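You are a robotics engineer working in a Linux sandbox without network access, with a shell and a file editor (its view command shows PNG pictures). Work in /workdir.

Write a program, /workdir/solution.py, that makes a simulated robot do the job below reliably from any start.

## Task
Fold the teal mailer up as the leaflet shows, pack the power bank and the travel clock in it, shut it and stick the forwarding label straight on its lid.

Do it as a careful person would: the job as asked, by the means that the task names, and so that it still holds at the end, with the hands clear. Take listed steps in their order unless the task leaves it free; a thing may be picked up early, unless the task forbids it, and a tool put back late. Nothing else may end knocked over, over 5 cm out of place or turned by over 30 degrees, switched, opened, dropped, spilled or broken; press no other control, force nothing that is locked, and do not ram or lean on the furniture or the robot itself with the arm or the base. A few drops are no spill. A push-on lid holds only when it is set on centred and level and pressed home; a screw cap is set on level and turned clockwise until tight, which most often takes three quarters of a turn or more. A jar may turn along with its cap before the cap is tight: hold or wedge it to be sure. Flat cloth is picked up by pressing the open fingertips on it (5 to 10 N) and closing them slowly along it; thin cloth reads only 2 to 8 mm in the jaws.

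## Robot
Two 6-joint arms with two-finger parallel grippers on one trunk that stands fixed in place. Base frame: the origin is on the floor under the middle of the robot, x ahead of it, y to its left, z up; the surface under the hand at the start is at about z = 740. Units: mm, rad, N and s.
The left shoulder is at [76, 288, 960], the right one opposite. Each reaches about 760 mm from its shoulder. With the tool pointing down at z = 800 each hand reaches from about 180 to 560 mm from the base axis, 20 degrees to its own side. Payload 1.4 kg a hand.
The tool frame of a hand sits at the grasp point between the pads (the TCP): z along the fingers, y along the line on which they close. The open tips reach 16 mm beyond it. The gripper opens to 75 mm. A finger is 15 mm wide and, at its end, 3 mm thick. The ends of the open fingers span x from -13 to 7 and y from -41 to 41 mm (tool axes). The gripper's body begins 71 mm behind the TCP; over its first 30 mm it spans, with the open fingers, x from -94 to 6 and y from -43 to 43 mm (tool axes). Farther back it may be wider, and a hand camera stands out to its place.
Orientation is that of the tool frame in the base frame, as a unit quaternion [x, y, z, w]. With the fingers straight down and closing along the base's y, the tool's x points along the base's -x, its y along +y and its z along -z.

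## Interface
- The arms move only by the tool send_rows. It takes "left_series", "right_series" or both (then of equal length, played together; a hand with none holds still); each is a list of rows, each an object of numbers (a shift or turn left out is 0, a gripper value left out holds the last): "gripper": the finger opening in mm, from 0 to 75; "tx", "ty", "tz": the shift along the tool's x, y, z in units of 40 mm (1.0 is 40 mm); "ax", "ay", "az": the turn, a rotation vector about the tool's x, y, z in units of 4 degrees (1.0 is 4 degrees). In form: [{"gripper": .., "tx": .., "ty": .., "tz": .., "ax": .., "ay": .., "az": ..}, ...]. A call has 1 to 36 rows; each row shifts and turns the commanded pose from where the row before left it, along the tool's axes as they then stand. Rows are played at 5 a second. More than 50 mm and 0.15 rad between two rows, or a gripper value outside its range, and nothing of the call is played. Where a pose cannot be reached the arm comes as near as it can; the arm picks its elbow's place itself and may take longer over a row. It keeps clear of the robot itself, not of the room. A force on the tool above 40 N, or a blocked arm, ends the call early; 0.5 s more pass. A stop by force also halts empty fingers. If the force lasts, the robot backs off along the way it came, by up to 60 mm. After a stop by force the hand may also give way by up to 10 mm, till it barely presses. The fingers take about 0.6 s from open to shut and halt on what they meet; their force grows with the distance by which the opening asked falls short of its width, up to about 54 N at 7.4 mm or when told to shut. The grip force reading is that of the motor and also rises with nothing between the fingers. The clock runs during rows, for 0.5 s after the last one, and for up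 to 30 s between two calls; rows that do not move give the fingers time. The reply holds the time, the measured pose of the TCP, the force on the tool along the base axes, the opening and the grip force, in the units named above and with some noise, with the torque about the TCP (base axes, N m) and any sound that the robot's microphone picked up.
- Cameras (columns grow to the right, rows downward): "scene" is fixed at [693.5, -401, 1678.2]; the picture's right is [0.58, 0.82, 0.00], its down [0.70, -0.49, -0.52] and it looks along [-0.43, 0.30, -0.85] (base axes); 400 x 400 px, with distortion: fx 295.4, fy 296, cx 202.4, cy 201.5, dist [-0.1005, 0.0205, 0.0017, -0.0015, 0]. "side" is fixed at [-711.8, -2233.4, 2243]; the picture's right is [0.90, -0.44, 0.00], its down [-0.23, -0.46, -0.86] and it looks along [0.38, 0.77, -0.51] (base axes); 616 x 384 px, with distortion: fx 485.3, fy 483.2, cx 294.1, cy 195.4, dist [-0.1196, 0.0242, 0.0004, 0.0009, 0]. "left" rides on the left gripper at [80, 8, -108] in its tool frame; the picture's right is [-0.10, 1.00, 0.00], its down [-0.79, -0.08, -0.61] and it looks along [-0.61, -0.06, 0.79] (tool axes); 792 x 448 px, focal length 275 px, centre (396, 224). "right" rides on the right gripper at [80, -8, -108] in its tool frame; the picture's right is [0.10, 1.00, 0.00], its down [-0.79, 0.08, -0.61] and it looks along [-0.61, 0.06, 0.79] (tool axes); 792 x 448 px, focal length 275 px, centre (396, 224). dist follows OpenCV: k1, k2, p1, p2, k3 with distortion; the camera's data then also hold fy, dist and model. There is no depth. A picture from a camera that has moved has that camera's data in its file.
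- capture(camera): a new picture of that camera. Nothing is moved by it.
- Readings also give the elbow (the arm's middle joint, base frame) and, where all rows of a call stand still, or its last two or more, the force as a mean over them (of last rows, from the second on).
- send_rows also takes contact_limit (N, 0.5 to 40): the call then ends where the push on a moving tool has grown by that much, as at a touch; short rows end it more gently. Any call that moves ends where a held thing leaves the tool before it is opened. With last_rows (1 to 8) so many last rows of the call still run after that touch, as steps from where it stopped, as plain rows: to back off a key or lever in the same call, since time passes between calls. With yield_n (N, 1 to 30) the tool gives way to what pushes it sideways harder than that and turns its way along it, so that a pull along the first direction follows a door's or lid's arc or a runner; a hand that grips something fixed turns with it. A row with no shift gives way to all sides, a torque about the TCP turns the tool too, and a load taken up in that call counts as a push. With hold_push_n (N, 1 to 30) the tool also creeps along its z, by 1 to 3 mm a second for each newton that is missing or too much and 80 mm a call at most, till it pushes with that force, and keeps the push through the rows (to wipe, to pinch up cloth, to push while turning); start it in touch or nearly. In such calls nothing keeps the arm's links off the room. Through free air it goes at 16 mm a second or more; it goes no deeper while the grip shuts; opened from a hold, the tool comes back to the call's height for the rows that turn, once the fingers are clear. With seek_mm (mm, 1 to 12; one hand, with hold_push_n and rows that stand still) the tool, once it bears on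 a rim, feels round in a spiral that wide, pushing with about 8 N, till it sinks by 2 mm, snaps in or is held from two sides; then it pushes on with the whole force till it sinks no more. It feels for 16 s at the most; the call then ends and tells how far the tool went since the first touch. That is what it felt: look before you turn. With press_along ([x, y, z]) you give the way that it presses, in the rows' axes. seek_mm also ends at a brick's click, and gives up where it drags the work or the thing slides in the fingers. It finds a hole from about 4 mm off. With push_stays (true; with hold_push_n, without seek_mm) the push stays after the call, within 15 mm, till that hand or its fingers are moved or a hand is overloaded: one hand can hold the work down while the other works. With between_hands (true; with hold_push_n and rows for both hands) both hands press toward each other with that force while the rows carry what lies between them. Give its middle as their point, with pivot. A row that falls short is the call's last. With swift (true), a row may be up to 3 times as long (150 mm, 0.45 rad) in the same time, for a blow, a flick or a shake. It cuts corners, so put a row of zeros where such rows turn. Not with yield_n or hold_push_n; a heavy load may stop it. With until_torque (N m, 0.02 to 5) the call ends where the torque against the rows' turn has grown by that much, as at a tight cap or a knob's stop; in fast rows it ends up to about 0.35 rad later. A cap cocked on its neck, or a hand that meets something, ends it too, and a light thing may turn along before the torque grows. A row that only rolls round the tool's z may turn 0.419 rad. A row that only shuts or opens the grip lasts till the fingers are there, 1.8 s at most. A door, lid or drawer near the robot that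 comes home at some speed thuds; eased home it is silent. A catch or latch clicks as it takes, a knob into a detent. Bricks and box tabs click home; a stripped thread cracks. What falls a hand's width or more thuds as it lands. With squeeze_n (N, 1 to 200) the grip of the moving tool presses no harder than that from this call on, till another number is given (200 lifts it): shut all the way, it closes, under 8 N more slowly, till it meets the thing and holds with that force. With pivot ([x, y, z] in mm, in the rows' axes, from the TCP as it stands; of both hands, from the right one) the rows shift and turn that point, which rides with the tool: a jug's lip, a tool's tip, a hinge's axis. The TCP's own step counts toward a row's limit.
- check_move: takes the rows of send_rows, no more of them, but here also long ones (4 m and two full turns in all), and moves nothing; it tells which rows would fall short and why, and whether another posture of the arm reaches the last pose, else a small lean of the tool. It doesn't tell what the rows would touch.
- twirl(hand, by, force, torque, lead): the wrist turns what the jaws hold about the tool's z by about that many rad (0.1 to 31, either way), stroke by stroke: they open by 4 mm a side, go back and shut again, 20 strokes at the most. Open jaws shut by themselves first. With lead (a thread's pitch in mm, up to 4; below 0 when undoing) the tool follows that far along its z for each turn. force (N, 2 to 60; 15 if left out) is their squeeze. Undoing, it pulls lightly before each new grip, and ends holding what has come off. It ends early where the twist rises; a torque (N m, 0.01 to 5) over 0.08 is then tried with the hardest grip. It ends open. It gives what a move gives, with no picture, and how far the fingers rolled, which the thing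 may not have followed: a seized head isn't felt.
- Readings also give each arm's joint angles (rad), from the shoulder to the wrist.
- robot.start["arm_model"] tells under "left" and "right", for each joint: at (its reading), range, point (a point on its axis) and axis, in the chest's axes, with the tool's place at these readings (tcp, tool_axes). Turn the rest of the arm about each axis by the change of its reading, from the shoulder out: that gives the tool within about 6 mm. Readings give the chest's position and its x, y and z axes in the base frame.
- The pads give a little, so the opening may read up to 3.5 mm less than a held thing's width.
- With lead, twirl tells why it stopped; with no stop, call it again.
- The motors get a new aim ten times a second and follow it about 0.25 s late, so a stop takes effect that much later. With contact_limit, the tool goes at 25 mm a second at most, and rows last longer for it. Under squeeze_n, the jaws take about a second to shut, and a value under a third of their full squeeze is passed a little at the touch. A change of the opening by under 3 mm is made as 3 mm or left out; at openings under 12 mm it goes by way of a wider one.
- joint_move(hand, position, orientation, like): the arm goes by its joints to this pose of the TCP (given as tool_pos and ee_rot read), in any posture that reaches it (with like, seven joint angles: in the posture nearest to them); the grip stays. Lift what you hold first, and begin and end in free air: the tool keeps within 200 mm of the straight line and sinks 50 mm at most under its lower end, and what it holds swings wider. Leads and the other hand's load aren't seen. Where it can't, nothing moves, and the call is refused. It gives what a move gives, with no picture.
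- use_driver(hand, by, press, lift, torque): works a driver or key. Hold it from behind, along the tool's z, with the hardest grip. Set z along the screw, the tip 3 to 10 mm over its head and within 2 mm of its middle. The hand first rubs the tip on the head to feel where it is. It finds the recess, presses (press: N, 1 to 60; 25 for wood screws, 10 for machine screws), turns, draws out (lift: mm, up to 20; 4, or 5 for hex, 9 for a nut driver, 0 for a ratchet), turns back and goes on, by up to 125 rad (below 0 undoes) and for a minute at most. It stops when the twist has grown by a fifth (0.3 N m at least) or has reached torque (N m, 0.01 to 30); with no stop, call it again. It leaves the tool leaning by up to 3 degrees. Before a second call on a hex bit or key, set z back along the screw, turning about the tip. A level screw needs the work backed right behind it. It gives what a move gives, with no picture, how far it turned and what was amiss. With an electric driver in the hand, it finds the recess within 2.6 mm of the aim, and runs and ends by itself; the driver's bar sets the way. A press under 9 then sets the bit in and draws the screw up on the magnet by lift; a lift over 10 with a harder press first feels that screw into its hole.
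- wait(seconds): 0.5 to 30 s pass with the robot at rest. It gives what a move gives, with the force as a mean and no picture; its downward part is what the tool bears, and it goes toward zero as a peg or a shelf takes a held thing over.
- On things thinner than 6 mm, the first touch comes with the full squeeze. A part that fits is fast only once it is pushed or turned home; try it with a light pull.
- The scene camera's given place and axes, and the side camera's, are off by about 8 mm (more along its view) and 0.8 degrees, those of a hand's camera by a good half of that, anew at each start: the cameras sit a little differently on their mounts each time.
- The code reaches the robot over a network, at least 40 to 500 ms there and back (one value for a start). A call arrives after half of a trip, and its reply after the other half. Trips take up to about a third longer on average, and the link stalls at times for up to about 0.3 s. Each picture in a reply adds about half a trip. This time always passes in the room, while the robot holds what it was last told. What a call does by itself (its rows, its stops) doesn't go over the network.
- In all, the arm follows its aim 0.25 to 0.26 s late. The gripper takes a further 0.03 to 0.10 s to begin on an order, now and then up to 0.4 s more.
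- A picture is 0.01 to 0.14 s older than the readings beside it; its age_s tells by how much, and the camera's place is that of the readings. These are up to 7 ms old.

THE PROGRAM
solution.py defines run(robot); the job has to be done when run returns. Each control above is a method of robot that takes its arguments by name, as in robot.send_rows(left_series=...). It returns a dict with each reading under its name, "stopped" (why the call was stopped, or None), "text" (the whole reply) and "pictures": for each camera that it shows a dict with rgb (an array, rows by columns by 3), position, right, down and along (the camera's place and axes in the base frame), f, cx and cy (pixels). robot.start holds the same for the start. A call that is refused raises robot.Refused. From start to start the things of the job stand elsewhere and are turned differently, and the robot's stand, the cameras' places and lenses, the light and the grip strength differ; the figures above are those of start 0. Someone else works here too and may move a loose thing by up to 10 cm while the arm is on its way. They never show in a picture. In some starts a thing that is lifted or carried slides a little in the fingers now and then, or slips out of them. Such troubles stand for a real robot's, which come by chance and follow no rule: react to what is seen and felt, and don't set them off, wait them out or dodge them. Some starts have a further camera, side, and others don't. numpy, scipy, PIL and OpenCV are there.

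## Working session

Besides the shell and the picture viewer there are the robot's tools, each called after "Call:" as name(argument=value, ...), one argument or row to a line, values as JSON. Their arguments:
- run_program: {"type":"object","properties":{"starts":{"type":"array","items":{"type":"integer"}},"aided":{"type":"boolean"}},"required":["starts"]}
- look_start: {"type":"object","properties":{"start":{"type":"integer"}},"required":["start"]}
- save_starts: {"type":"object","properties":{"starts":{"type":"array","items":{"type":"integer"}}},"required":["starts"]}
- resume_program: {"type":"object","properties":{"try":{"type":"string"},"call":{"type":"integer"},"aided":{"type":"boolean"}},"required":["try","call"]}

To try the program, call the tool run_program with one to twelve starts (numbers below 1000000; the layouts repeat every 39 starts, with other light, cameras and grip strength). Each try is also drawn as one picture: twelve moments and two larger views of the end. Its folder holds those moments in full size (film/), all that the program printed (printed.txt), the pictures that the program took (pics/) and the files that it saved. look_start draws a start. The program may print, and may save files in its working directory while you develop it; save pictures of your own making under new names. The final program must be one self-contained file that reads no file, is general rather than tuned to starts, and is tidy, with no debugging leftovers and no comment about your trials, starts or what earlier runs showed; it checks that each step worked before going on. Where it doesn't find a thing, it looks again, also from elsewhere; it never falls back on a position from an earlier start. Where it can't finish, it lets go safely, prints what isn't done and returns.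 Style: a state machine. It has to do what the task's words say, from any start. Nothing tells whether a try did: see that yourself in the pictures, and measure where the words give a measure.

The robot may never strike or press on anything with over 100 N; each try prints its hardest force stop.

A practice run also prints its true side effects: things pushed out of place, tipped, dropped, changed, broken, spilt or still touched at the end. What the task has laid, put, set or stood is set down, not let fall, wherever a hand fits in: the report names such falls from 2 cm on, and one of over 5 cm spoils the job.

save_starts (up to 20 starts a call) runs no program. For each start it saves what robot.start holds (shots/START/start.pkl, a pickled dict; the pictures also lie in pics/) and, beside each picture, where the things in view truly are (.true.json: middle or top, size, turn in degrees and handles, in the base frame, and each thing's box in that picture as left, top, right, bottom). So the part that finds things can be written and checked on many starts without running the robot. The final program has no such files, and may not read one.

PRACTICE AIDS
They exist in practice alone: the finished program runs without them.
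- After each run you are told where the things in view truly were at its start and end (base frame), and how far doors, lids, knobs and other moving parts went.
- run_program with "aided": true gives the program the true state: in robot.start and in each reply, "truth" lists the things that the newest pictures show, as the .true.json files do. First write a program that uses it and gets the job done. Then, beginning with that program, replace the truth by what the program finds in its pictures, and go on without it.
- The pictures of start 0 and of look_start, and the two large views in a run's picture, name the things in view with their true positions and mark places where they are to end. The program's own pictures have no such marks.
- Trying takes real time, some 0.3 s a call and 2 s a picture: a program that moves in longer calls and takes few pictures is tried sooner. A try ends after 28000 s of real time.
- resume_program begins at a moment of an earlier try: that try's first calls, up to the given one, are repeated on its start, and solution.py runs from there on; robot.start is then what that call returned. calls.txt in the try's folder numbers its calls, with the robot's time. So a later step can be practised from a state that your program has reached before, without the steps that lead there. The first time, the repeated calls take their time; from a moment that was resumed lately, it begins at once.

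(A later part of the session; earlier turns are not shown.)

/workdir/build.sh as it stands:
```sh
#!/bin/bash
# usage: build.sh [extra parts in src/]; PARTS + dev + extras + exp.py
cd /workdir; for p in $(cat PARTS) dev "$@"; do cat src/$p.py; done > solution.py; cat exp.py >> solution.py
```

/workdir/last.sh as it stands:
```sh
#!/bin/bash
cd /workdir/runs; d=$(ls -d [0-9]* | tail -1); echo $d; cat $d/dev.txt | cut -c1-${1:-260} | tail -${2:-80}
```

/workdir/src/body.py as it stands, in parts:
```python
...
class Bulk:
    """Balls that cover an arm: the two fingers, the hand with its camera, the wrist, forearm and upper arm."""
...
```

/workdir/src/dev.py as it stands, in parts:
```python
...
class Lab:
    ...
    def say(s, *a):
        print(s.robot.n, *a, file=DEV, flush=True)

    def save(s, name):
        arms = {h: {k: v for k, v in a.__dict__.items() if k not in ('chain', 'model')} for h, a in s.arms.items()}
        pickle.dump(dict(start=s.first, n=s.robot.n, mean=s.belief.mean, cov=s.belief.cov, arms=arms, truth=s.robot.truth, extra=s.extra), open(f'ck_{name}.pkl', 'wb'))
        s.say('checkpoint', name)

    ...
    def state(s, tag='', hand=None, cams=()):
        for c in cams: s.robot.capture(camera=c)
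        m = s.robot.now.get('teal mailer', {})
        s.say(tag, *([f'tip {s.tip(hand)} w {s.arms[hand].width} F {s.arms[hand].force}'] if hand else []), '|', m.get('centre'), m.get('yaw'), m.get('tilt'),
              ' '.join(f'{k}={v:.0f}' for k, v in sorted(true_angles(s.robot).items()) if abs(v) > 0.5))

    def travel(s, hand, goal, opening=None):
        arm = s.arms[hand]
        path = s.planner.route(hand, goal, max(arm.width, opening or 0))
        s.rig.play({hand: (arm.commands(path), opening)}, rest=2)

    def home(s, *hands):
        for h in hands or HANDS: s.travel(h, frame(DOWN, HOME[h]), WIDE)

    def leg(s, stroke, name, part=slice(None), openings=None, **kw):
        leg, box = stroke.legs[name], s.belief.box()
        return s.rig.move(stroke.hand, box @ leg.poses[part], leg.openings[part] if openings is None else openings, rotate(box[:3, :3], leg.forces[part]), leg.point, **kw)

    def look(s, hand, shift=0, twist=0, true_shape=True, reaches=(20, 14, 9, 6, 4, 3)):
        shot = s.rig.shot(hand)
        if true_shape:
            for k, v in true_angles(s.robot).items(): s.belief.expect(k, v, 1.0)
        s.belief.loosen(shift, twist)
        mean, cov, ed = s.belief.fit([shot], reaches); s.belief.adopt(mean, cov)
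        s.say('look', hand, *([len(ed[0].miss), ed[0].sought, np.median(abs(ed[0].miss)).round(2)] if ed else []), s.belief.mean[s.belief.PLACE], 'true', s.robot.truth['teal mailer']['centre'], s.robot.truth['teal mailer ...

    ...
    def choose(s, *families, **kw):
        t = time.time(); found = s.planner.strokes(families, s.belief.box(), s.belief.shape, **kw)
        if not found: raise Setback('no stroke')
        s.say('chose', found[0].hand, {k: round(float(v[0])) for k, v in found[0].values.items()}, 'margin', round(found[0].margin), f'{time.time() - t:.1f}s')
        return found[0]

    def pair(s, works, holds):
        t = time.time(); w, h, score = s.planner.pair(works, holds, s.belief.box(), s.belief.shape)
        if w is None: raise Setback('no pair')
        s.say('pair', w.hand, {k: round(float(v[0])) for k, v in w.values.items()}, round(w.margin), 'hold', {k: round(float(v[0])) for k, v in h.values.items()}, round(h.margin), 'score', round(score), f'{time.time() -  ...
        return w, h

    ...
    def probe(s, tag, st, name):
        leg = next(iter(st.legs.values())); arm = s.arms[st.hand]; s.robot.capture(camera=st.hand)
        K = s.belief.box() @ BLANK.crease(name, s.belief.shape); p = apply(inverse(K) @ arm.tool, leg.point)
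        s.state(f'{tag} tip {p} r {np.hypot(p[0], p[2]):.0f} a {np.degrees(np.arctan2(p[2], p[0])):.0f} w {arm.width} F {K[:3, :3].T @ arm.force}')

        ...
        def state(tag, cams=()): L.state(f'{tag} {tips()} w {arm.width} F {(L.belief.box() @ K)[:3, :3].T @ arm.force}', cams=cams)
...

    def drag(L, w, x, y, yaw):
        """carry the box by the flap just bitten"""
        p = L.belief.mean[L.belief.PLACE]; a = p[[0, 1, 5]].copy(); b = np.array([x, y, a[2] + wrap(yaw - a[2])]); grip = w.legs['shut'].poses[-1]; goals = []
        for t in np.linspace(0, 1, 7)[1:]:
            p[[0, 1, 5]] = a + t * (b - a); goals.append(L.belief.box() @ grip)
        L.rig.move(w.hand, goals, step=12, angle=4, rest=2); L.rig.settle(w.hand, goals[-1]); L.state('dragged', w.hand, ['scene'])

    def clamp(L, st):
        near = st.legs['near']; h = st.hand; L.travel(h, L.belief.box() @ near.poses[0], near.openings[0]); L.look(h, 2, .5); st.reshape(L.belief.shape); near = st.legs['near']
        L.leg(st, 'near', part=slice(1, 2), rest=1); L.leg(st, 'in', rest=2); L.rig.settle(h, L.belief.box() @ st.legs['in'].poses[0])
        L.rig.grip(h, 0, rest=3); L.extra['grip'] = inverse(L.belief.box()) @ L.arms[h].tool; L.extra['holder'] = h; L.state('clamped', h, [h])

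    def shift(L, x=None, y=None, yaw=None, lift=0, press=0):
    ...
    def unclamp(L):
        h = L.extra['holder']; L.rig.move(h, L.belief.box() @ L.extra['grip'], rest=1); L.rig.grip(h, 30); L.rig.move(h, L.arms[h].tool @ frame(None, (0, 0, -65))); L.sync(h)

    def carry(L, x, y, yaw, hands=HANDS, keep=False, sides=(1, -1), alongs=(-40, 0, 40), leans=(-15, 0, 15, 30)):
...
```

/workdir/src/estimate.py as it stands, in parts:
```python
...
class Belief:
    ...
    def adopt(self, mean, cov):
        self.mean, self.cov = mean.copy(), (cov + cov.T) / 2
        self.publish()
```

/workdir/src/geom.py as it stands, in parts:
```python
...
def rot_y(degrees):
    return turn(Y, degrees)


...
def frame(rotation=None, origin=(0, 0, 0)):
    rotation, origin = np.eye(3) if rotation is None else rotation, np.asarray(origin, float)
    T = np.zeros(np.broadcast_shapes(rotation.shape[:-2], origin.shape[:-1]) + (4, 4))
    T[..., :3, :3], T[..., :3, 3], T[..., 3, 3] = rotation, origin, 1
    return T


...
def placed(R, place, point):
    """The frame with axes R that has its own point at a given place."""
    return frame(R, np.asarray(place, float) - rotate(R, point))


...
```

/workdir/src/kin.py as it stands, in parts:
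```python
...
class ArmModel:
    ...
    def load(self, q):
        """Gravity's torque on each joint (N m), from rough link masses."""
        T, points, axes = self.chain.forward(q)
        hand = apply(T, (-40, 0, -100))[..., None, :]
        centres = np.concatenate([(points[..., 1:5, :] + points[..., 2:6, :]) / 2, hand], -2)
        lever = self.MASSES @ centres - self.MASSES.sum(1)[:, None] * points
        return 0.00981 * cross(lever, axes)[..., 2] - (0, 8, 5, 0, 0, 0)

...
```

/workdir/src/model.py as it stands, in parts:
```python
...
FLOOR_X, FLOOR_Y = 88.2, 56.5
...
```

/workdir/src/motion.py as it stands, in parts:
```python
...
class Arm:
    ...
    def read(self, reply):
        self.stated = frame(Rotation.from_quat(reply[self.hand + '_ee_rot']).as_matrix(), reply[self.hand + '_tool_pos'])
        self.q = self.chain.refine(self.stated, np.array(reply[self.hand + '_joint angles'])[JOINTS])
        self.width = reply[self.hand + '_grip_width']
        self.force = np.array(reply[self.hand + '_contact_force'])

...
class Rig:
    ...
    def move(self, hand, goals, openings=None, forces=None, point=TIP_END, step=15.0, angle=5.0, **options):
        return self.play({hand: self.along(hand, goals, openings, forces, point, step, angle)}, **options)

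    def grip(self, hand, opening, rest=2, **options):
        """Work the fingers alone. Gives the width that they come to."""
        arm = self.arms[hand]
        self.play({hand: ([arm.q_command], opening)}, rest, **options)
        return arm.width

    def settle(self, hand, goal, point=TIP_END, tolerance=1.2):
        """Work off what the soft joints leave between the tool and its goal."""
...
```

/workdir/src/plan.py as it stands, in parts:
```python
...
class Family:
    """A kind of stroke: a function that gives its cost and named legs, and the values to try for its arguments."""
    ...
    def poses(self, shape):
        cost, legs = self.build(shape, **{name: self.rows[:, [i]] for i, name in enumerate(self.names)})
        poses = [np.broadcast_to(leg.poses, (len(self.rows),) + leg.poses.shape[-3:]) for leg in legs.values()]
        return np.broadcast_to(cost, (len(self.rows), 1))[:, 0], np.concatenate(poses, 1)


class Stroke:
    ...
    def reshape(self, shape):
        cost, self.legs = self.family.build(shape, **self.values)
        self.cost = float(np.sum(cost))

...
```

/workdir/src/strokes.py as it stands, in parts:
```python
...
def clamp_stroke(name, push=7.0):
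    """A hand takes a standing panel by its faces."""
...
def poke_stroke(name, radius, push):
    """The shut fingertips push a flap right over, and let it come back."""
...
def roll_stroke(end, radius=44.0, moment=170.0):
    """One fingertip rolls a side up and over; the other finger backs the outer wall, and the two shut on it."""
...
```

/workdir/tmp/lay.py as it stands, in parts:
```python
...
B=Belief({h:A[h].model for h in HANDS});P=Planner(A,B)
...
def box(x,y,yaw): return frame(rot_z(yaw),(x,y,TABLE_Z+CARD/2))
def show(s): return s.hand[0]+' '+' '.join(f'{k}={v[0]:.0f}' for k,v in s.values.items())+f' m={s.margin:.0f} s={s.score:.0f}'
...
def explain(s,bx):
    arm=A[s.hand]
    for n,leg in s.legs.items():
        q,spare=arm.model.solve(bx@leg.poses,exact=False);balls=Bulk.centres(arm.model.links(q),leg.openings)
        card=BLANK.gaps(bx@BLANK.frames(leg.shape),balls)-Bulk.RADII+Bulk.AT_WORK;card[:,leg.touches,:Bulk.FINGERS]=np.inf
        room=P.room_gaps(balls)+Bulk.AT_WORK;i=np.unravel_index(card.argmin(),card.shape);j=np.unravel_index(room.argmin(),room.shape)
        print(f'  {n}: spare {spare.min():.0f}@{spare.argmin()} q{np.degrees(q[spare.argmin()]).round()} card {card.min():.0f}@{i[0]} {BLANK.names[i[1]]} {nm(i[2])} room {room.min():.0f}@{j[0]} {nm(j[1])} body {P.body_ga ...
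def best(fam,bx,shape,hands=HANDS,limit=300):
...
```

```bash
cd /workdir
cd tmp && cat > t1.py <<'EOF'
from maps import *
ck=pickle.load(open('/workdir/runs/047_start34/ck_back.pkl','rb'));B.adopt(ck['mean'],ck['cov'])
sh=B.shape;print(sh.round())
cl=Family(clamp_stroke('front'), side=(1, -1), lean=(-15, 0, 15, 30), along=(-40,-20, 0,20, 40))
for ear,al,ps in (('front_earR',-1,[(420,20,-100),(420,20,-115),(420,20,-130)]),('back_earR',1,[(420,20,-115),(420,20,-130),(420,30,-145)])):
  fam=Family(poke_stroke(ear,38,2.3), up=(1,-1), along=[al*92], lean=(20,32,45,58), twist=range(0,360,30), first=(-35,-20,-5), last=(15,30,45))
  for p in ps:
    t=time.time();w,h,sc=P.pair([fam],[cl],box(*p),sh)
    print(ear,p,w and show(w),h and show(h),sc,round(time.time()-t,1))
    if w is None:
        s=best(fam,box(*p),sh,['right']);print('   ',show(s));explain(s,box(*p))
EOF
python3 t1.py
```

```text
[ 0. 77. 79.  0. -0. -5.  4.  1. -1.  2.  2. -3. -1.  0. -0.  1.  1.]
front_earR (420, 20, -100) r up=-1 along=-92 lean=45 twist=210 first=-5 last=15 m=17 s=11 l side=-1 lean=30 along=-40 m=27 s=13 9.7 1.9
front_earR (420, 20, -115) r up=-1 along=-92 lean=58 twist=300 first=-5 last=15 m=11 s=7 l side=-1 lean=15 along=-40 m=37 s=14 6.506141353860816 1.9
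front_earR (420, 20, -130) r up=-1 along=-92 lean=58 twist=150 first=-5 last=30 m=10 s=6 l side=-1 lean=30 along=-40 m=3 s=2 -3.9115860531702573 4.9
back_earR (420, 20, -115) r up=1 along=92 lean=32 twist=150 first=-5 last=45 m=8 s=6 l side=1 lean=0 along=-40 m=23 s=14 5.415479199083295 3.0
back_earR (420, 20, -130) r up=1 along=92 lean=32 twist=120 first=-5 last=45 m=16 s=12 l side=1 lean=-15 along=-40 m=15 s=13 9.31433408585054 2.5
back_earR (420, 30, -145) r up=1 along=92 lean=32 twist=120 first=-35 last=30 m=12 s=11 l side=1 lean=-15 along=-40 m=15 s=13 9.81364761055642 2.7
```

```bash
cd /workdir && python3 - <<'EOF'
s=open('src/dev.py').read()
s=s.replace('''    def drag(L, w, x, y, yaw):''','''    def poke(L, w, name):
        near = w.legs['near']; L.travel(w.hand, L.belief.box() @ near.poses[0], 0); L.look(w.hand, 2, .5); w.reshape(L.belief.shape); near = w.legs['near']
        L.leg(w, 'near', part=slice(1, 2), rest=2); L.rig.settle(w.hand, L.belief.box() @ near.poses[1], near.point); L.probe('near', w, name)
        for part in (slice(0, 3), slice(3, 5), slice(5, 7), slice(7, 8), slice(8, 9)): L.leg(w, 'over', part=part, step=8); L.probe('over', w, name)
        L.leg(w, 'back', step=8); L.probe('back', w, name)
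        L.leg(w, 'leave'); L.look(w.hand, 2, .5); L.state('poked')

    def drag(L, w, x, y, yaw):''')
open('src/dev.py','w').write(s)
EOF
cat > exp.py <<'EOF'
def pokes(ear):
    al = 1 if ear in ('back_earR', 'front_earL') else -1
    return [Family(poke_stroke(ear, 38, 2.3), up=(1, -1), along=[al * 90], lean=(20, 32, 45, 58), twist=range(0, 360, 30), first=(-35, -20, -5), last=(15, 30, 45))]
CL = [Family(clamp_stroke('front'), side=(1, -1), lean=(-15, 0, 15, 30), along=(-40, -20, 0, 20, 40))]

def trial(robot):
    L = Lab(robot, '/workdir/runs/047_start34/ck_back.pkl')
    L.carry(420, 20, -112, ['left'], True, [-1], [-40], [15]); L.shift(press=7)
    w = L.choose(*pokes('front_earR'), hands=['right']); L.poke(w, 'front_earR'); L.home('right'); L.save('ear1')
    L.shift(420, 20, -132, press=7)
    w = L.choose(*pokes('back_earR'), hands=['right']); L.say('gap', min(map(np.min, map(Bulk.between, L.arms['left'].balls, w.balls))))
    L.poke(w, 'back_earR'); L.home('right'); L.save('ear2')
EOF
./build.sh && python3 dry.py 34 2>&1 | tail -5; grep gap tmp/dry/dev.txt
```

```text
193 chose right {'up': -1, 'along': -90, 'lean': 58, 'twist': 180, 'first': -5, 'last': 45} margin 18 0.5s
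215 chose right {'up': 1, 'along': 90, 'lean': 32, 'twist': 120, 'first': -20, 'last': 45} margin 14 0.2s
dry done, clock 73
215 gap -0.8695658133348942
```

```bash
cd /workdir && python3 - <<'EOF'
s=open('exp.py').read()
a=s.index("    L.shift(420, 20, -132")
s=s[:a]+'''    L.shift(420, 20, -130); L.unclamp()
    w, h = L.pair(pokes('back_earR'), CL); L.clamp(h); L.shift(press=7)
    L.poke(w, 'back_earR'); L.home('right'); L.save('ear2')
'''
open('exp.py','w').write(s)
EOF
./build.sh && python3 dry.py 34 2>&1 | tail -5; grep gap tmp/dry/dev.txt
```

```text
193 chose right {'up': -1, 'along': -90, 'lean': 58, 'twist': 180, 'first': -5, 'last': 45} margin 18 0.4s
219 pair right {'up': 1, 'along': 90, 'lean': 32, 'twist': 120, 'first': -5, 'last': 45} 19 hold {'side': 1, 'lean': -15, 'along': -40} 15 score 11 2.5s
dry done, clock 97
```

Call:
resume_program(
  try="047_start34",
  call=179,
  aided=true,
)

```text
start 34: the program ran to its end; ended at 410 s after 31 calls; force stops 0; side effects: parcel front is still touched; parcel right front ear is still touched; picture: runs/048_start34/film.png
truly, at the start (base frame, mm): teal mailer middle [417.0, -26.0, 741.0], turned -120.0 degrees; power bank middle [588.0, -297.0, 748.0], turned -177.0 degrees; teal mailer inside top [420.0, -28.0, 743.0], turned -120.0 degrees; travel clock middle [507.0, -442.0, 749.0], turned -10.0 degrees; forwarding label middle [557.0, 295.0, 815.0], turned -127.0 degrees; teal mailer right inner wall middle [323.0, -190.0, 741.0], turned to 0.0 degrees (shut 90.0, open 0.0); teal mailer right wall top middle [340.0, -161.0, 741.0], turned to -0.0 degrees (shut 90.0, open 0.0); teal mailer right outer wall middle [357.0, -130.0, 741.0], turned to -0.0 degrees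 (shut 90.0, open 0.0); teal mailer right front ear middle [287.0, -78.0, 741.0], turned to -0.0 degrees (shut 90.0, open 0.0); teal mailer front wall middle [341.0, 17.0, 741.0], turned to 0.0 degrees (shut 90.0, open 0.0); teal mailer right back ear middle [437.0, -165.0, 741.0], turned to -0.0 degrees (shut 90.0, open 0.0); teal mailer left front ear middle [396.0, 112.0, 741.0], turned to -0.0 degrees (shut 90.0, open 0.0); teal mailer left outer wall middle [477.0, 78.0, 741.0], turned to -0.0 degrees (shut 90.0, open 0.0); teal mailer back wall middle [493.0, -70.0, 741.0], turned to -0.0 degrees (shut 90.0, open 0.0); teal mailer right lid wing middle [519.0, -200.0, 741.0], turned to 0.0 degrees (shut 90.0, open 0.0); teal mailer left wall top middle [494.0, 108.0, 741.0], turned to -0.0 degrees (shut 90.0, open 0.0)
truly, at the end (base frame, mm): teal mailer middle [428.0, 32.0, 742.0], turned -110.0 degrees; power bank middle [588.0, -297.0, 748.0], turned -177.0 degrees; teal mailer inside top [431.0, 30.0, 743.0], turned -110.0 degrees; travel clock middle [507.0, -442.0, 749.0], turned -10.0 degrees; forwarding label middle [557.0, 295.0, 815.0], turned -127.0 degrees; teal mailer right front ear middle [365.0, -29.0, 775.0], turned to 103.8 degrees (shut 90.0, open 0.0); teal mailer front wall middle [370.0, 53.0, 772.0], turned to 80.3 degrees (shut 90.0, open 0.0); teal mailer right outer wall middle [386.0, -81.0, 742.0], turned to 0.4 degrees (shut 90.0, open 0.0); teal mailer left front ear middle [407.0, 157.0, 771.0], turned to -3.0 degrees (shut 90.0, open 0.0); teal mailer right wall top middle [373.0, -113.0, 742.0], turned to 1.1 degrees (shut 90.0, open 0.0); teal mailer right back ear middle [449.0, -94.0, 771.0], turned to 3.0 degrees (shut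 90.0, open 0.0); teal mailer right inner wall middle [361.0, -145.0, 743.0], turned to 0.2 degrees (shut 90.0, open 0.0); teal mailer left outer wall middle [470.0, 144.0, 742.0], turned to 0.2 degrees (shut 90.0, open 0.0); teal mailer right lid wing middle [477.0, -94.0, 855.0], turned to 1.1 degrees (shut 90.0, open 0.0); teal mailer back wall middle [489.0, 9.0, 772.0], turned to 73.0 degrees (shut 90.0, open 0.0); teal mailer left wall top middle [482.0, 177.0, 742.0], turned to -0.2 degrees (shut 90.0, open 0.0)
truly, parts that move: teal mailer right inner wall turns from 90 (shut) to 0 (open) degrees: 0 at the start, 0 to 0.2 on the way, 0.2 at the end; teal mailer right wall top turns from 90 (shut) to 0 (open) degrees: -0 at the start, -0 to 1.4 on the way, 1.1 at the end; teal mailer right outer wall turns from 90 (shut) to 0 (open) degrees: -0 at the start, -0 to 2.7 on the way, 0.4 at the end; teal mailer right front ear turns from 90 (shut) to 0 (open) degrees: -0 at the start, -3.9 to 104.7 on the way, 103.8 at the end; teal mailer front wall turns from 90 (shut) to 0 (open) degrees: 0 at the start, 0 to 84.7 on the way, 80.3 at the end; teal mailer right back ear turns from 90 (shut) to 0 (open) degrees: -0 at the start, -25.1 to 48.9 on the way, 3 at the end; teal mailer left front ear turns from 90 (shut) to 0 (open) degrees: -0 at the start, -3.2 to -0 on the way, -3 at the end; teal mailer left outer wall turns from 90 (shut) to 0 (open) degrees: -0 at the start, -0.3 to 0.4 on the way, 0.2 at the end
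```

```bash
cd /workdir && ./last.sh
```

```text
048_start34
179 carry left {'side': array([-1.]), 'lean': array([15.]), 'along': array([-40.])} 13.75
181 look left 287 326 0.45 [ 432.1   29.7  741.4    0.    -0.  -124. ] true [436.0, 31.0, 741.0] -124.0
188 clamped tip [-36.1 -62.2  38.2] w 2.6 F [ 0.9  0.  -0.6] | [436.0, 31.0, 742.0] -124.0 0 back=78 back_earL=-5 front=80 front_earL=-3 front_earR=-4 outerR=1
193 shifted tip [-37.5 -62.3  37.7] w 2.6 F [0.9 0.5 0.3] | [424.0, 23.0, 742.0] -111.0 0 back=74 back_earL=-5 front=81 front_earL=-3 front_earR=-4
196 shifted tip [-36.6 -62.4  37.4] w 2.6 F [0.  1.1 4. ] | [424.0, 23.0, 742.0] -111.0 0 back=74 back_earL=-5 front=81 front_earL=-3 front_earR=-4
196 chose right {'up': -1, 'along': -90, 'lean': 58, 'twist': 180, 'first': -5, 'last': 45} margin 16 0.5s
198 look right 262 384 0.29 [ 420.6   23.8  741.4    0.    -0.  -111.9] true [424.0, 23.0, 741.0] -111.0
201 near tip [ 36.4 -89.8 -16.4] r 40 a -24 w 0.0 F [0.4 3.2 0.6] | [424.0, 23.0, 741.0] -111.0 0 back=74 back_earL=-5 back_earR=3 front=81 front_earL=-3 front_earR=-4 topR=1
203 over tip [ 32.9 -89.8  16.2] r 37 a 26 w 0.0 F [ 4.6 -1.6 -4.6] | [428.0, 22.0, 742.0] -111.0 0 back=74 back_earL=-5 back_earR=3 front=80 front_earL=-3 front_earR=37 topR=1
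205 over tip [ 11.1 -90.   31.1] r 33 a 70 w 0.0 F [ 4.7 -2.2 -4.1] | [428.0, 22.0, 741.0] -111.0 0 back=74 back_earR=3 front=80 front_earL=-3 front_earR=92 topR=1 wingR=1
207 over tip [ -3.3 -91.9  41.4] r 41 a 95 w 0.0 F [11.1 -3.9  1.5] | [428.0, 26.0, 742.0] -111.0 0 back=73 back_earR=3 front=80 front_earL=-3 front_earR=104 topR=1 wingR=1
209 over tip [ -6.4 -88.   37.2] r 38 a 100 w 0.0 F [12.6 -4.7  4.9] | [428.0, 32.0, 742.0] -110.0 0 back=73 back_earR=3 front=80 front_earL=-3 front_earR=105 topR=1 wingR=1
   !! 210 right hand out of reach, approached as far as the arm can: row 3 (row 3: the arm would meet the other arm; short by 7.0 mm and 0.017 rad)
52, in run
    try: trial(robot)
  File "solution.py", line 1462, in trial
    w = L.choose(*pokes('front_earR'), hands=['right']); L.poke(w, 'front_earR'); L.home('right'); L.save('ear1')
  File "solution.py", line 1410, in poke
    for part in (slice(0, 3), slice(3, 5), slice(5, 7), slice(7, 8), slice(8, 9)): L.leg(w, 'over', part=part, step=8); L.probe('over', w, name)
  File "solution.py", line 1312, in leg
    return s.rig.move(stroke.hand, box @ leg.poses[part], leg.openings[part] if openings is None else openings, rotate(box[:3, :3], leg.forces[part]), leg.point, **kw)
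  File "solution.py", line 861, in move
    return self.play({hand: self.along(hand, goals, openings, forces, point, step, angle)}, **options)
  File "solution.py", line 844, in play
    raise Setback(f"a move ended early: {reply['stopped'] or 'it fell short'}")
<run_path>.Setback: a move ended early: it fell short
```

```bash
cd /workdir && python3 - <<'EOF'
s=open('exp.py').read()
a=s.index("    L.carry(420, 20, -112")
s=s[:a]+'''    L.carry(420, 20, -102, ['left'], False, [-1], [-40], [15])
    w, h = L.pair(pokes('front_earR'), CL); L.clamp(h); L.shift(press=7)
    L.poke(w, 'front_earR'); L.home('right'); L.save('ear1')
    L.shift(420, 20, -130); L.unclamp()
    w, h = L.pair(pokes('back_earR'), CL); L.clamp(h); L.shift(press=7)
    L.poke(w, 'back_earR'); L.home('right'); L.save('ear2')
'''
open('exp.py','w').write(s)
EOF
./build.sh && python3 dry.py 34 2>&1 | tail -5; grep gap tmp/dry/dev.txt
```

```text
195 pair right {'up': -1, 'along': -90, 'lean': 58, 'twist': 300, 'first': -5, 'last': 15} 9 hold {'side': -1, 'lean': 15, 'along': -40} 22 score 5 3.3s
236 pair right {'up': 1, 'along': 90, 'lean': 32, 'twist': 120, 'first': -5, 'last': 45} 19 hold {'side': 1, 'lean': -15, 'along': -40} 15 score 11 2.4s
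dry done, clock 115
```

Call:
resume_program(
  try="047_start34",
  call=179,
  aided=true,
)

```text
start 34: the program ran to its end; ended at 513 s after 90 calls; force stops 0; side effects: parcel front is still touched; picture: runs/049_start34/film.png
truly, at the start (base frame, mm): teal mailer middle [417.0, -26.0, 741.0], turned -120.0 degrees; power bank middle [588.0, -297.0, 748.0], turned -177.0 degrees; teal mailer inside top [420.0, -28.0, 743.0], turned -120.0 degrees; travel clock middle [507.0, -442.0, 749.0], turned -10.0 degrees; forwarding label middle [557.0, 295.0, 815.0], turned -127.0 degrees; teal mailer right inner wall middle [323.0, -190.0, 741.0], turned to 0.0 degrees (shut 90.0, open 0.0); teal mailer right wall top middle [340.0, -161.0, 741.0], turned to -0.0 degrees (shut 90.0, open 0.0); teal mailer right outer wall middle [357.0, -130.0, 741.0], turned to -0.0 degrees (shut 90.0, open 0.0); teal mailer right front ear middle [287.0, -78.0, 741.0], turned to -0.0 degrees (shut 90.0, open 0.0); teal mailer front wall middle [341.0, 17.0, 741.0], turned to 0.0 degrees (shut 90.0, open 0.0); teal mailer right back ear middle [437.0, -165.0, 741.0], turned to -0.0 degrees (shut 90.0, open 0.0); teal mailer left front ear middle [396.0, 112.0, 741.0], turned to -0.0 degrees (shut 90.0, open 0.0); teal mailer left outer wall middle [477.0, 78.0, 741.0], turned to -0.0 degrees (shut 90.0, open 0.0); teal mailer back wall middle [493.0, -70.0, 741.0], turned to -0.0 degrees (shut 90.0, open 0.0); teal mailer right lid wing middle [519.0, -200.0, 741.0], turned to 0.0 degrees (shut 90.0, open 0.0); teal mailer left wall top middle [494.0, 108.0, 741.0], turned to -0.0 degrees (shut 90.0, open 0.0)
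truly, at the end (base frame, mm): teal mailer middle [431.0, 17.0, 742.0], turned -128.0 degrees; power bank middle [588.0, -297.0, 748.0], turned -177.0 degrees; teal mailer inside top [434.0, 15.0, 743.0], turned -128.0 degrees; travel clock middle [507.0, -442.0, 749.0], turned -10.0 degrees; forwarding label middle [557.0, 295.0, 815.0], turned -127.0 degrees; teal mailer front wall middle [382.0, 55.0, 772.0], turned to 78.9 degrees (shut 90.0, open 0.0); teal mailer left front ear middle [448.0, 143.0, 771.0], turned to -2.9 degrees (shut 90.0, open 0.0); teal mailer left outer wall middle [505.0, 112.0, 742.0], turned to 0.3 degrees (shut 90.0, open 0.0); teal mailer right front ear middle [350.0, -26.0, 776.0], turned to 93.1 degrees (shut 90.0, open 0.0); teal mailer left wall top middle [526.0, 139.0, 742.0], turned to -0.1 degrees (shut 90.0, open 0.0); teal mailer back wall middle [489.0, -28.0, 769.0], turned to 58.7 degrees (shut 90.0, open 0.0); teal mailer left back ear middle [557.0, 59.0, 766.0], turned to -4.9 degrees (shut 90.0, open 0.0); teal mailer left inner wall middle [547.0, 167.0, 742.0], turned to -0.0 degrees (shut 90.0, open 0.0); teal mailer right back ear middle [418.0, -83.0, 780.0], turned to 84.4 degrees (shut 90.0, open 0.0); teal mailer right outer wall middle [358.0, -78.0, 742.0], turned to 0.2 degrees (shut 90.0, open 0.0); teal mailer lid middle [524.0, -55.0, 842.0], turned to 0.1 degrees (shut 90.0, open 0.0)
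truly, parts that move: teal mailer right inner wall turns from 90 (shut) to 0 (open) degrees: 0 at the start, 0 to 0.2 on the way, 0.2 at the end; teal mailer right wall top turns from 90 (shut) to 0 (open) degrees: -0 at the start, -0 to 1.2 on the way, 1 at the end; teal mailer right outer wall turns from 90 (shut) to 0 (open) degrees: -0 at the start, -0 to 0.6 on the way, 0.2 at the end; teal mailer right front ear turns from 90 (shut) to 0 (open) degrees: -0 at the start, -3.8 to 172 on the way, 93.1 at the end; teal mailer front wall turns from 90 (shut) to 0 (open) degrees: 0 at the start, 0 to 81.1 on the way, 78.9 at the end; teal mailer right back ear turns from 90 (shut) to 0 (open) degrees: -0 at the start, -0 to 152.8 on the way, 84.4 at the end; teal mailer left front ear turns from 90 (shut) to 0 (open) degrees: -0 at the start, -3.1 to -0 on the way, -2.9 at the end; teal mailer left outer wall turns from 90 (shut) to 0 (open) degrees: -0 at the start, -0 to 0.3 on the way, 0.3 at the end
```

```bash
cd /workdir && ./last.sh 200
```

```text
049_start34
179 carry left {'side': array([-1.]), 'lean': array([15.]), 'along': array([-40.])} 13.75
181 look left 272 312 0.39 [ 432.3   29.7  741.4    0.    -0.  -124.1] true [436.0, 31.0, 741.0] -124.0
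187 clamped tip [-35.9 -62.1  37.6] w 2.6 F [0.8 1.  0.8] | [436.0, 31.0, 742.0] -124.0 0 back=78 back_earL=-5 back_earR=3 front=80 front_earL=-3 front_earR=-4 outerR=1
192 shifted tip [-36.4 -61.2  37. ] w 2.6 F [ 0.2 -0.4  0.2] | [425.0, 22.0, 742.0] -101.0 0 back=75 back_earL=-5 front=80 front_earL=-3 front_earR=-4
197 look left 163 236 0.3 [ 422.6   22.5  741.4   -0.    -0.  -101.5] true [425.0, 22.0, 741.0] -101.0
197 pair right {'up': -1, 'along': -90, 'lean': 45, 'twist': 210, 'first': -5, 'last': 15} 15 hold {'side': -1, 'lean': 30, 'along': -40} 26 score 10 1.5s
199 look left 166 262 0.26 [ 422.9   21.2  741.4   -0.    -0.  -101.6] true [425.0, 22.0, 741.0] -101.0
205 clamped tip [-36.4 -61.2  39.2] w 2.6 F [ 1.8 -2.   0.2] | [427.0, 22.0, 742.0] -101.0 0 back=74 back_earL=-5 front=81 front_earL=-3 front_earR=-4
208 shifted tip [-38.  -61.6  37.8] w 2.6 F [ 1.2 -1.4  9.1] | [426.0, 22.0, 742.0] -101.0 0 back=74 back_earL=-5 front=81 front_earL=-3 front_earR=-4
210 look right 258 458 0.18 [ 422.8   22.8  741.4    0.    -0.  -101.8] true [426.0, 22.0, 742.0] -101.0
213 near tip [ 36.2 -89.6 -16.3] r 40 a -24 w 0.0 F [-1.1  2.9 -1.3] | [426.0, 22.0, 742.0] -101.0 0 back=74 back_earL=-5 back_earR=3 front=81 front_earL=-3 front_earR=-3 topR=1
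215 over tip [ 30.8 -90.7  20.4] r 37 a 33 w 0.0 F [ 1.6 -1.8 -5.3] | [430.0, 24.0, 742.0] -99.0 0 back=74 back_earL=-5 back_earR=3 front=81 front_earL=-3 front_earR=40 topR=1
217 over tip [ 11.4 -91.8  40.4] r 42 a 74 w 0.0 F [ 2.4 -2.3 -4. ] | [430.0, 24.0, 742.0] -99.0 0 back=74 back_earR=3 front=81 front_earL=-3 front_earR=82 topR=1 wingR=1
219 over tip [-18.5 -91.8  36.6] r 41 a 117 w 0.0 F [ 3.3 -1.5 -2.8] | [430.0, 24.0, 742.0] -99.0 0 back=74 back_earR=3 front=81 front_earL=-3 front_earR=129 topR=1 wingR=1
221 over tip [-29.3 -89.8  26.4] r 39 a 138 w 0.0 F [ 3.9 -3.1 -1.9] | [430.0, 24.0, 742.0] -99.0 0 back=74 back_earR=3 front=80 front_earL=-3 front_earR=151 topR=1 wingR=1
223 over tip [-35.9 -88.2  15. ] r 39 a 157 w 0.0 F [-1.1  2.2  5. ] | [430.0, 24.0, 742.0] -99.0 0 back=74 back_earL=-5 back_earR=3 front=80 front_earL=-3 front_earR=172 topR=1
225 back tip [ 10.  -86.6  33.5] r 35 a 73 w 0.0 F [-2.1  2.7  3. ] | [430.0, 24.0, 742.0] -99.0 0 back=74 back_earR=3 front=80 front_earL=-3 front_earR=93 topR=1 wingR=1
227 look right 170 334 0.42 [ 426.7   25.9  741.4    0.    -0.  -100.1] true [430.0, 24.0, 742.0] -99.0
227 poked | [430.0, 24.0, 742.0] -99.0 0 back=74 back_earR=3 front=80 front_earL=-3 front_earR=93 topR=1 wingR=1
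228 checkpoint ear1
231 shifted tip [-35.9 -60.7  38.5] w 2.6 F [ 5.3 -1.2 -1.4] | [424.0, 19.0, 741.0] -129.0 0 back=73 back_earL=-5 back_earR=3 front=81 front_earL=-3 front_earR=93
236 look left 171 229 0.37 [ 421.5   18.5  741.4    0.     0.  -129.5] true [424.0, 19.0, 741.0] -129.0
236 pair right {'up': 1, 'along': 90, 'lean': 32, 'twist': 120, 'first': -5, 'last': 45} 17 hold {'side': 1, 'lean': -15, 'along': -40} 15 score 11 2.5s
238 look left 149 201 0.59 [ 427.4   16.1  741.4   -0.     0.  -128.9] true [424.0, 19.0, 741.0] -129.0
244 clamped tip [-37.2 -63.5  37.3] w 2.6 F [1.2 1.1 0. ] | [430.0, 16.0, 742.0] -128.0 0 back=72 back_earL=-5 front=79 front_earL=-3 front_earR=93
247 shifted tip [-37.7 -63.9  36.5] w 2.6 F [2.7 0.6 6.8] | [430.0, 17.0, 742.0] -128.0 0 back=72 back_earL=-5 front=79 front_earL=-3 front_earR=93
249 look right 351 475 0.29 [ 427.9   19.5  741.4    0.     0.  -128.2] true [430.0, 17.0, 742.0] -128.0
254 near tip [ 41.5  85.7 -13.2] r 44 a -18 w 0.0 F [ 2.9 -3.9 -0.6] | [432.0, 17.0, 743.0] -127.0 1 back=72 back_earR=10 front=80 front_earL=-3 front_earR=93 topR=1 wingR=1
256 over tip [32.4 81.9 30.1] r 44 a 43 w 0.0 F [-1.4 -1.8 -3.3] | [431.0, 17.0, 742.0] -128.0 0 back=80 back_earR=50 front=79 front_earL=-3 front_earR=93 topR=1 wingR=1
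258 over tip [ 1.7 94.1 44.8] r 45 a 88 w 0.0 F [ 2.2 -3.4 -1.7] | [431.0, 17.0, 742.0] -128.0 0 back=74 back_earR=97 front=79 front_earL=-3 front_earR=93 topR=1 wingR=1
260 over tip [-26.   98.6  38.1] r 46 a 124 w 0.0 F [4.2 2.4 0.5] | [431.0, 17.0, 741.0] -128.0 0 back=70 back_earR=132 front=79 front_earL=-3 front_earR=93 topR=1 wingR=1
262 over tip [-32.8  96.3  29.7] r 44 a 138 w 0.0 F [ 4.   2.6 -0.1] | [431.0, 17.0, 741.0] -128.0 0 back=62 back_earR=140 front=79 front_earL=-3 front_earR=93 topR=1 wingR=1
264 over tip [-34.9  94.6  16.3] r 38 a 155 w 0.0 F [5.  1.5 2.5] | [431.0, 17.0, 741.0] -128.0 0 back=59 back_earR=153 front=79 front_earL=-3 front_earR=93 topR=1 wingR=1
266 back tip [16.1 82.1 36.8] r 40 a 66 w 0.0 F [-3.8 -3.6 -1.8] | [431.0, 17.0, 741.0] -128.0 0 back=59 back_earR=86 front=79 front_earL=-3 front_earR=93 topR=1 wingR=1
268 look right 285 399 0.29 [ 428.4   19.   741.4   -0.     0.  -127.8] true [431.0, 17.0, 741.0] -128.0
268 poked | [431.0, 17.0, 741.0] -128.0 0 back=59 back_earR=84 front=79 front_earL=-3 front_earR=93 topR=1 wingR=1
269 checkpoint ear2
```

```bash
cd /workdir
python3 - <<'EOF'
s=open('src/dev.py').read()
s=s.replace('''    def drag(L, w, x, y, yaw):''','''    def tilt(L, s, deg):
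        p = np.array([-s * FLOOR_X, 0, 0]); h = L.extra['holder']
        goal = L.belief.box() @ placed(rot_y(-s * deg), p, p) @ L.extra['grip']
        L.rig.move(h, goal, step=6, angle=3, rest=2); L.rig.settle(h, goal); L.state('tilted', h, ['scene'])

    def drag(L, w, x, y, yaw):''')
open('src/dev.py','w').write(s)
EOF
cd tmp && cat > t1.py <<'EOF'
from maps import *
ck=pickle.load(open('/workdir/runs/049_start34/ck_ear2.pkl','rb'));B.adopt(ck['mean'],ck['cov'])
sh=B.shape;print(sh.round())
cl=Family(clamp_stroke('front'), side=(1, -1), lean=(-15, 0, 15, 30), along=(-40,-20, 0,20, 40))
fam=Family(roll_stroke('R'), side=(1,-1), lean=(0,10,20,30,40), along=(-30,-15,0,15,30), first=(35,42,50))
for p in [(420,20,-90),(420,20,-100),(420,60,-95),(440,60,-105),(400,80,-90)]:
    t=time.time();w,h,sc=P.pair([fam],[cl],box(*p),sh)
    print(p,w and show(w),h and show(h),sc,round(time.time()-t,1))
    if w is None:
        s=best(fam,box(*p),sh,['right']);print('   ',show(s));explain(s,box(*p))
EOF
python3 t1.py
```

```text
[ 0. 78. 59.  0.  2. 93. 84.  2. -0.  1.  1. -2. -5.  0.  0. -0.  0.]
(420, 20, -90) r side=-1 lean=20 along=-15 first=35 m=13 s=13 l side=-1 lean=30 along=-40 m=26 s=13 12.3605080479325 0.9
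(420, 20, -100) r side=-1 lean=10 along=-30 first=35 m=14 s=13 l side=-1 lean=30 along=-40 m=26 s=13 12.268300287919633 0.9
(420, 60, -95) r side=-1 lean=20 along=0 first=35 m=13 s=13 l side=-1 lean=30 along=-40 m=26 s=13 12.070787067627569 1.2
(440, 60, -105) r side=-1 lean=20 along=0 first=35 m=13 s=13 l side=-1 lean=30 along=-40 m=27 s=13 12.007677384995558 1.4
(400, 80, -90) r side=-1 lean=20 along=0 first=35 m=13 s=13 l side=-1 lean=30 along=-40 m=27 s=13 12.06748670579159 1.3
```

```bash
cd /workdir && python3 - <<'EOF'
s=open('exp.py').read()
a=s.index("def trial")
s=s[:a]+'''def trial(robot):
    L = Lab(robot, '/workdir/runs/049_start34/ck_ear2.pkl')
    L.shift(420, 40, -95); L.unclamp()
    w, h = L.pair([Family(roll_stroke('R'), side=(1, -1), lean=(10, 20, 30), along=(-15, 0, 15), first=[35])], CL); L.clamp(h); L.save('preroll')
    L.tilt(1, 8)
    near = w.legs['near']; L.travel(w.hand, L.belief.box() @ near.poses[0], 4); L.leg(w, 'near', part=slice(1, 2), rest=1); L.probe('near', w, 'outerR')
    L.rig.move(w.hand, L.belief.box() @ near.poses[1] @ frame(None, (0, 0, 30)), step=6, rest=2); L.probe('under', w, 'outerR')
    L.shift(press=7); L.probe('down', w, 'outerR')
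    for k in (0, 2, 4, 6): L.leg(w, 'up', part=slice(k, k + 2), step=8); L.probe('up', w, 'outerR')
    for k in range(5): L.leg(w, 'over', part=slice(k, k + 1), step=8); L.probe('over', w, 'outerR')
    L.leg(w, 'shut', step=6, rest=2); L.probe('shut', w, 'outerR')
    L.rig.grip(w.hand, 0, squeeze_n=20, rest=4); L.probe('shut', w, 'outerR')
    L.rig.grip(w.hand, 30, squeeze_n=200); L.leg(w, 'leave'); L.look(w.hand, 2, .5); L.state('rolled'); L.home('right'); L.save('roll1')
'''
open('exp.py','w').write(s)
EOF
./build.sh && python3 dry.py 34 2>&1 | tail -5
```

```text
    w, h = L.pair([Family(roll_stroke('R'), side=(1, -1), lean=(10, 20, 30), along=(-15, 0, 15), first=[35])], CL); L.clamp(h); L.save('preroll')
  File "/workdir/solution.py", line 1356, in pair
    if w is None: raise Setback('no pair')
<run_path>.Setback: no pair
dry done, clock 7
```

Call:
resume_program(
  try="049_start34",
  call=269,
  aided=true,
)

```text
start 34: the program ran to its end; ended at 598 s after 55 calls; force stops 0; side effects: parcel front is still touched; parcel right inner is still touched; picture: runs/050_start34/film.png
truly, at the start (base frame, mm): teal mailer middle [417.0, -26.0, 741.0], turned -120.0 degrees; power bank middle [588.0, -297.0, 748.0], turned -177.0 degrees; teal mailer inside top [420.0, -28.0, 743.0], turned -120.0 degrees; travel clock middle [507.0, -442.0, 749.0], turned -10.0 degrees; forwarding label middle [557.0, 295.0, 815.0], turned -127.0 degrees; teal mailer right inner wall middle [323.0, -190.0, 741.0], turned to 0.0 degrees (shut 90.0, open 0.0); teal mailer right wall top middle [340.0, -161.0, 741.0], turned to -0.0 degrees (shut 90.0, open 0.0); teal mailer right outer wall middle [357.0, -130.0, 741.0], turned to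 -0.0 degrees (shut 90.0, open 0.0); teal mailer right front ear middle [287.0, -78.0, 741.0], turned to -0.0 degrees (shut 90.0, open 0.0); teal mailer front wall middle [341.0, 17.0, 741.0], turned to 0.0 degrees (shut 90.0, open 0.0); teal mailer right back ear middle [437.0, -165.0, 741.0], turned to -0.0 degrees (shut 90.0, open 0.0); teal mailer left front ear middle [396.0, 112.0, 741.0], turned to -0.0 degrees (shut 90.0, open 0.0); teal mailer left outer wall middle [477.0, 78.0, 741.0], turned to -0.0 degrees (shut 90.0, open 0.0); teal mailer back wall middle [493.0, -70.0, 741.0], turned to -0.0 degrees (shut 90.0, open 0.0); teal mailer right lid wing middle [519.0, -200.0, 741.0], turned to 0.0 degrees (shut 90.0, open 0.0); teal mailer left wall top middle [494.0, 108.0, 741.0], turned to -0.0 degrees (shut 90.0, open 0.0)
truly, at the end (base frame, mm): teal mailer middle [431.0, 41.0, 741.0], turned -93.0 degrees; power bank middle [588.0, -297.0, 748.0], turned -177.0 degrees; teal mailer inside top [435.0, 40.0, 743.0], turned -93.0 degrees; travel clock middle [507.0, -442.0, 749.0], turned -10.0 degrees; forwarding label middle [557.0, 295.0, 815.0], turned -127.0 degrees; teal mailer right inner wall middle [425.0, -59.0, 814.0], turned to 65.9 degrees (shut 90.0, open 0.0); teal mailer front wall middle [369.0, 44.0, 772.0], turned to 79.0 degrees (shut 90.0, open 0.0); teal mailer left front ear middle [375.0, 154.0, 771.0], turned to -2.5 degrees (shut 90.0, open 0.0); teal mailer right wall top middle [423.0, -86.0, 795.0], turned to 31.3 degrees (shut 90.0, open 0.0); teal mailer right front ear middle [388.0, -41.0, 776.0], turned to 91.7 degrees (shut 90.0, open 0.0); teal mailer right outer wall middle [425.0, -66.0, 767.0], turned to 53.1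 degrees (shut 90.0, open 0.0); teal mailer right back ear middle [473.0, -49.0, 780.0], turned to 84.4 degrees (shut 90.0, open 0.0); teal mailer left outer wall middle [438.0, 160.0, 742.0], turned to 0.6 degrees (shut 90.0, open 0.0); teal mailer right lid wing middle [534.0, -66.0, 848.0], turned to 1.0 degrees (shut 90.0, open 0.0); teal mailer left wall top middle [441.0, 195.0, 742.0], turned to 1.1 degrees (shut 90.0, open 0.0); teal mailer back wall middle [502.0, 36.0, 770.0], turned to 63.7 degrees (shut 90.0, open 0.0)
truly, parts that move: teal mailer right inner wall turns from 90 (shut) to 0 (open) degrees: 0 at the start, 0 to 115.7 on the way, 65.9 at the end; teal mailer right wall top turns from 90 (shut) to 0 (open) degrees: -0 at the start, -0 to 62.7 on the way, 31.3 at the end; teal mailer right outer wall turns from 90 (shut) to 0 (open) degrees: -0 at the start, -0 to 94.9 on the way, 53.1 at the end; teal mailer right front ear turns from 90 (shut) to 0 (open) degrees: -0 at the start, -3.8 to 172 on the way, 91.7 at the end; teal mailer front wall turns from 90 (shut) to 0 (open) degrees: 0 at the start, 0 to 81.1 on the way, 79 at the end; teal mailer right back ear turns from 90 (shut) to 0 (open) degrees: -0 at the start, -0 to 152.8 on the way, 84.4 at the end; teal mailer left front ear turns from 90 (shut) to 0 (open) degrees: -0 at the start, -3.1 to -0 on the way, -2.5 at the end; teal mailer left outer wall turns from 90 (shut) to 0 (open) degrees: -0 at the start, -0 to 2.5 on the way, 0.6 at the end
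```

```bash
cd /workdir && ./last.sh 230
```

```text
050_start34
274 shifted tip [-37.2 -61.8  37.5] w 2.6 F [ 3.5 -0.5  0. ] | [424.0, 41.0, 742.0] -94.0 0 back=64 back_earL=-5 back_earR=84 front=79 front_earL=-3 front_earR=93
279 look left 124 199 0.62 [430.8  44.7 741.4  -0.   -0.  -94. ] true [424.0, 41.0, 741.0] -94.0
279 pair right {'side': -1, 'lean': 20, 'along': 0, 'first': 35} 13 hold {'side': -1, 'lean': 30, 'along': -40} 26 score 12 0.6s
281 look left 156 225 0.33 [423.7  40.7 741.4  -0.   -0.  -94.2] true [424.0, 41.0, 741.0] -94.0
286 clamped tip [-36.2 -62.1  38.6] w 2.6 F [-0.4 -0.2  0.2] | [428.0, 41.0, 742.0] -94.0 0 back=64 back_earL=-5 back_earR=84 front=80 front_earL=-3 front_earR=93
286 checkpoint preroll
291 tilted tip [-41.3 -62.   45.2] w 2.6 F [ 3.4 -0.7 -1.7] | [430.0, 46.0, 751.0] -93.0 5 back=64 back_earL=-5 back_earR=84 front=80 front_earL=-3 front_earR=93 outerL=2 topL=2
294 near tip [137.4 -13.9  19.2] r 139 a 8 w 3.5 F [ 0.9 -3.   2.6] | [429.0, 46.0, 751.0] -93.0 5 back=64 back_earL=-5 front=80 front_earL=-2 front_earR=93 outerL=2 topL=2 topR=1
296 under tip [115.   -2.5   5. ] r 115 a 3 w 3.5 F [ 0.9 -2.4  3.5] | [429.0, 46.0, 751.0] -93.0 4 back=64 back_earL=-5 back_earR=84 front=80 front_earL=-2 front_earR=93 outerL=2 topL=2 topR=1
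299 shifted tip [-37.1 -60.5  37.2] w 2.6 F [-0.1  2.4 10.1] | [431.0, 43.0, 742.0] -93.0 0 back=64 back_earL=-5 back_earR=84 front=80 front_earL=-2 front_earR=93 innerR=4 outerL=1 outerR=5 topL=1 topR=4
300 down tip [117.1   0.3   3.2] r 117 a 2 w 3.5 F [ 1.4 -2.7  2.8] | [431.0, 43.0, 742.0] -93.0 0 back=64 back_earL=-5 back_earR=84 front=80 front_earL=-2 front_earR=93 innerR=4 outerL=1 outerR=5 topL=1 topR=4
302 up tip [108.3  -0.3  34.9] r 114 a 18 w 18.6 F [ 0.8  3.4 -3.9] | [431.0, 43.0, 742.0] -93.0 0 back=64 back_earL=-5 back_earR=84 front=80 front_earL=-2 front_earR=93 innerR=9 outerL=1 outerR=18 topL=1 topR=10
304 up tip [87.3 -1.7 65.4] r 109 a 37 w 65.0 F [ 1.7 -0.7 -3.9] | [431.0, 43.0, 742.0] -93.0 0 back=64 back_earR=84 front=80 front_earL=-2 front_earR=93 innerR=7 outerL=1 outerR=48 topL=1 topR=8 wingR=1
306 up tip [35.8 -3.5 92.7] r 99 a 69 w 65.0 F [ 1.2  0.1 -2.8] | [431.0, 43.0, 741.0] -93.0 0 back=64 back_earR=84 front=80 front_earL=-2 front_earR=93 innerR=6 outerL=1 outerR=79 topL=1 topR=7 wingR=1
308 up tip [ 0.8 -2.7 85.4] r 85 a 89 w 65.0 F [ 3.6 -3.3  2.3] | [431.0, 43.0, 741.0] -93.0 0 back=64 back_earR=98 front=79 front_earL=-2 front_earR=108 innerR=13 outerL=1 outerR=93 topL=1 topR=15 wingR=1
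310 over tip [-17.8  -3.   71. ] r 73 a 104 w 52.0 F [ 3.9 -4.5  2.6] | [431.0, 42.0, 741.0] -93.0 0 back=64 back_earR=102 front=79 front_earL=-2 front_earR=110 innerR=14 outerL=1 outerR=94 topL=1 topR=43 wingR=1
312 over tip [-21.4  -2.6  58.3] r 62 a 110 w 55.0 F [ 3.3 -3.8  3.6] | [431.0, 42.0, 741.0] -93.0 0 back=64 back_earR=107 front=79 front_earL=-2 front_earR=114 innerR=18 outerL=1 outerR=94 topL=1 topR=63 wingR=1
314 over tip [-26.7  -0.7  52.4] r 59 a 117 w 52.2 F [ 4.2 -3.3  4.9] | [431.0, 42.0, 741.0] -93.0 0 back=65 back_earR=107 front=79 front_earL=-2 front_earR=125 innerR=48 outerL=1 outerR=95 topR=53 wingR=1
316 over tip [-27.7  -0.7  51.4] r 58 a 118 w 46.1 F [ 4.8 -5.   7.2] | [431.0, 42.0, 741.0] -93.0 0 back=65 back_earR=105 front=79 front_earL=-2 front_earR=119 innerR=56 outerL=1 outerR=94 topR=50 wingR=1
318 over tip [-24.6  -0.5  48.7] r 55 a 117 w 38.4 F [-1.2 -1.2 14.1] | [431.0, 42.0, 741.0] -93.0 0 back=64 back_earR=102 front=79 front_earL=-2 front_earR=114 innerR=79 outerL=1 outerR=94 topR=37 wingR=1
320 shut tip [-13.   -0.   47.4] r 49 a 105 w 21.8 F [ 1.8 -3.4 16.7] | [431.0, 42.0, 741.0] -93.0 0 back=64 back_earR=89 front=79 front_earL=-2 front_earR=92 innerR=115 outerL=1 outerR=90 topL=1 topR=22 wingR=1
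322 shut tip [-13.4  -0.   47.6] r 49 a 106 w 22.2 F [ 1.7 -4.1 17.2] | [431.0, 42.0, 741.0] -93.0 0 back=64 back_earR=90 front=79 front_earL=-2 front_earR=92 innerR=110 outerL=1 outerR=90 topL=1 topR=26 wingR=1
   !! 324 stopped in row 7 (right hand): the held thing left the tool; the commanded pose is now the measured one
Traceback (most recent call last):
  File "solution.py", line 1457, in run
    try: trial(robot)
  File "solution.py", line 1476, in trial
    L.rig.grip(w.hand, 30, squeeze_n=200); L.leg(w, 'leave'); L.look(w.hand, 2, .5); L.state('rolled'); L.home('right'); L.save('roll1')
  File "solution.py", line 1312, in leg
    return s.rig.move(stroke.hand, box @ leg.poses[part], leg.openings[part] if openings is None else openings, rotate(box[:3, :3], leg.forces[part]), leg.point, **kw)
  File "solution.py", line 861, in move
    return self.play({hand: self.along(hand, goals, openings, forces, point, step, angle)}, **options)
  File "solution.py", line 844, in play
    raise Setback(f"a move ended early: {reply['stopped'] or 'it fell short'}")
<run_path>.Setback: a move ended early: stopped in row 7 (right hand): the held thing left the tool; the commanded pose is now the measured one
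```

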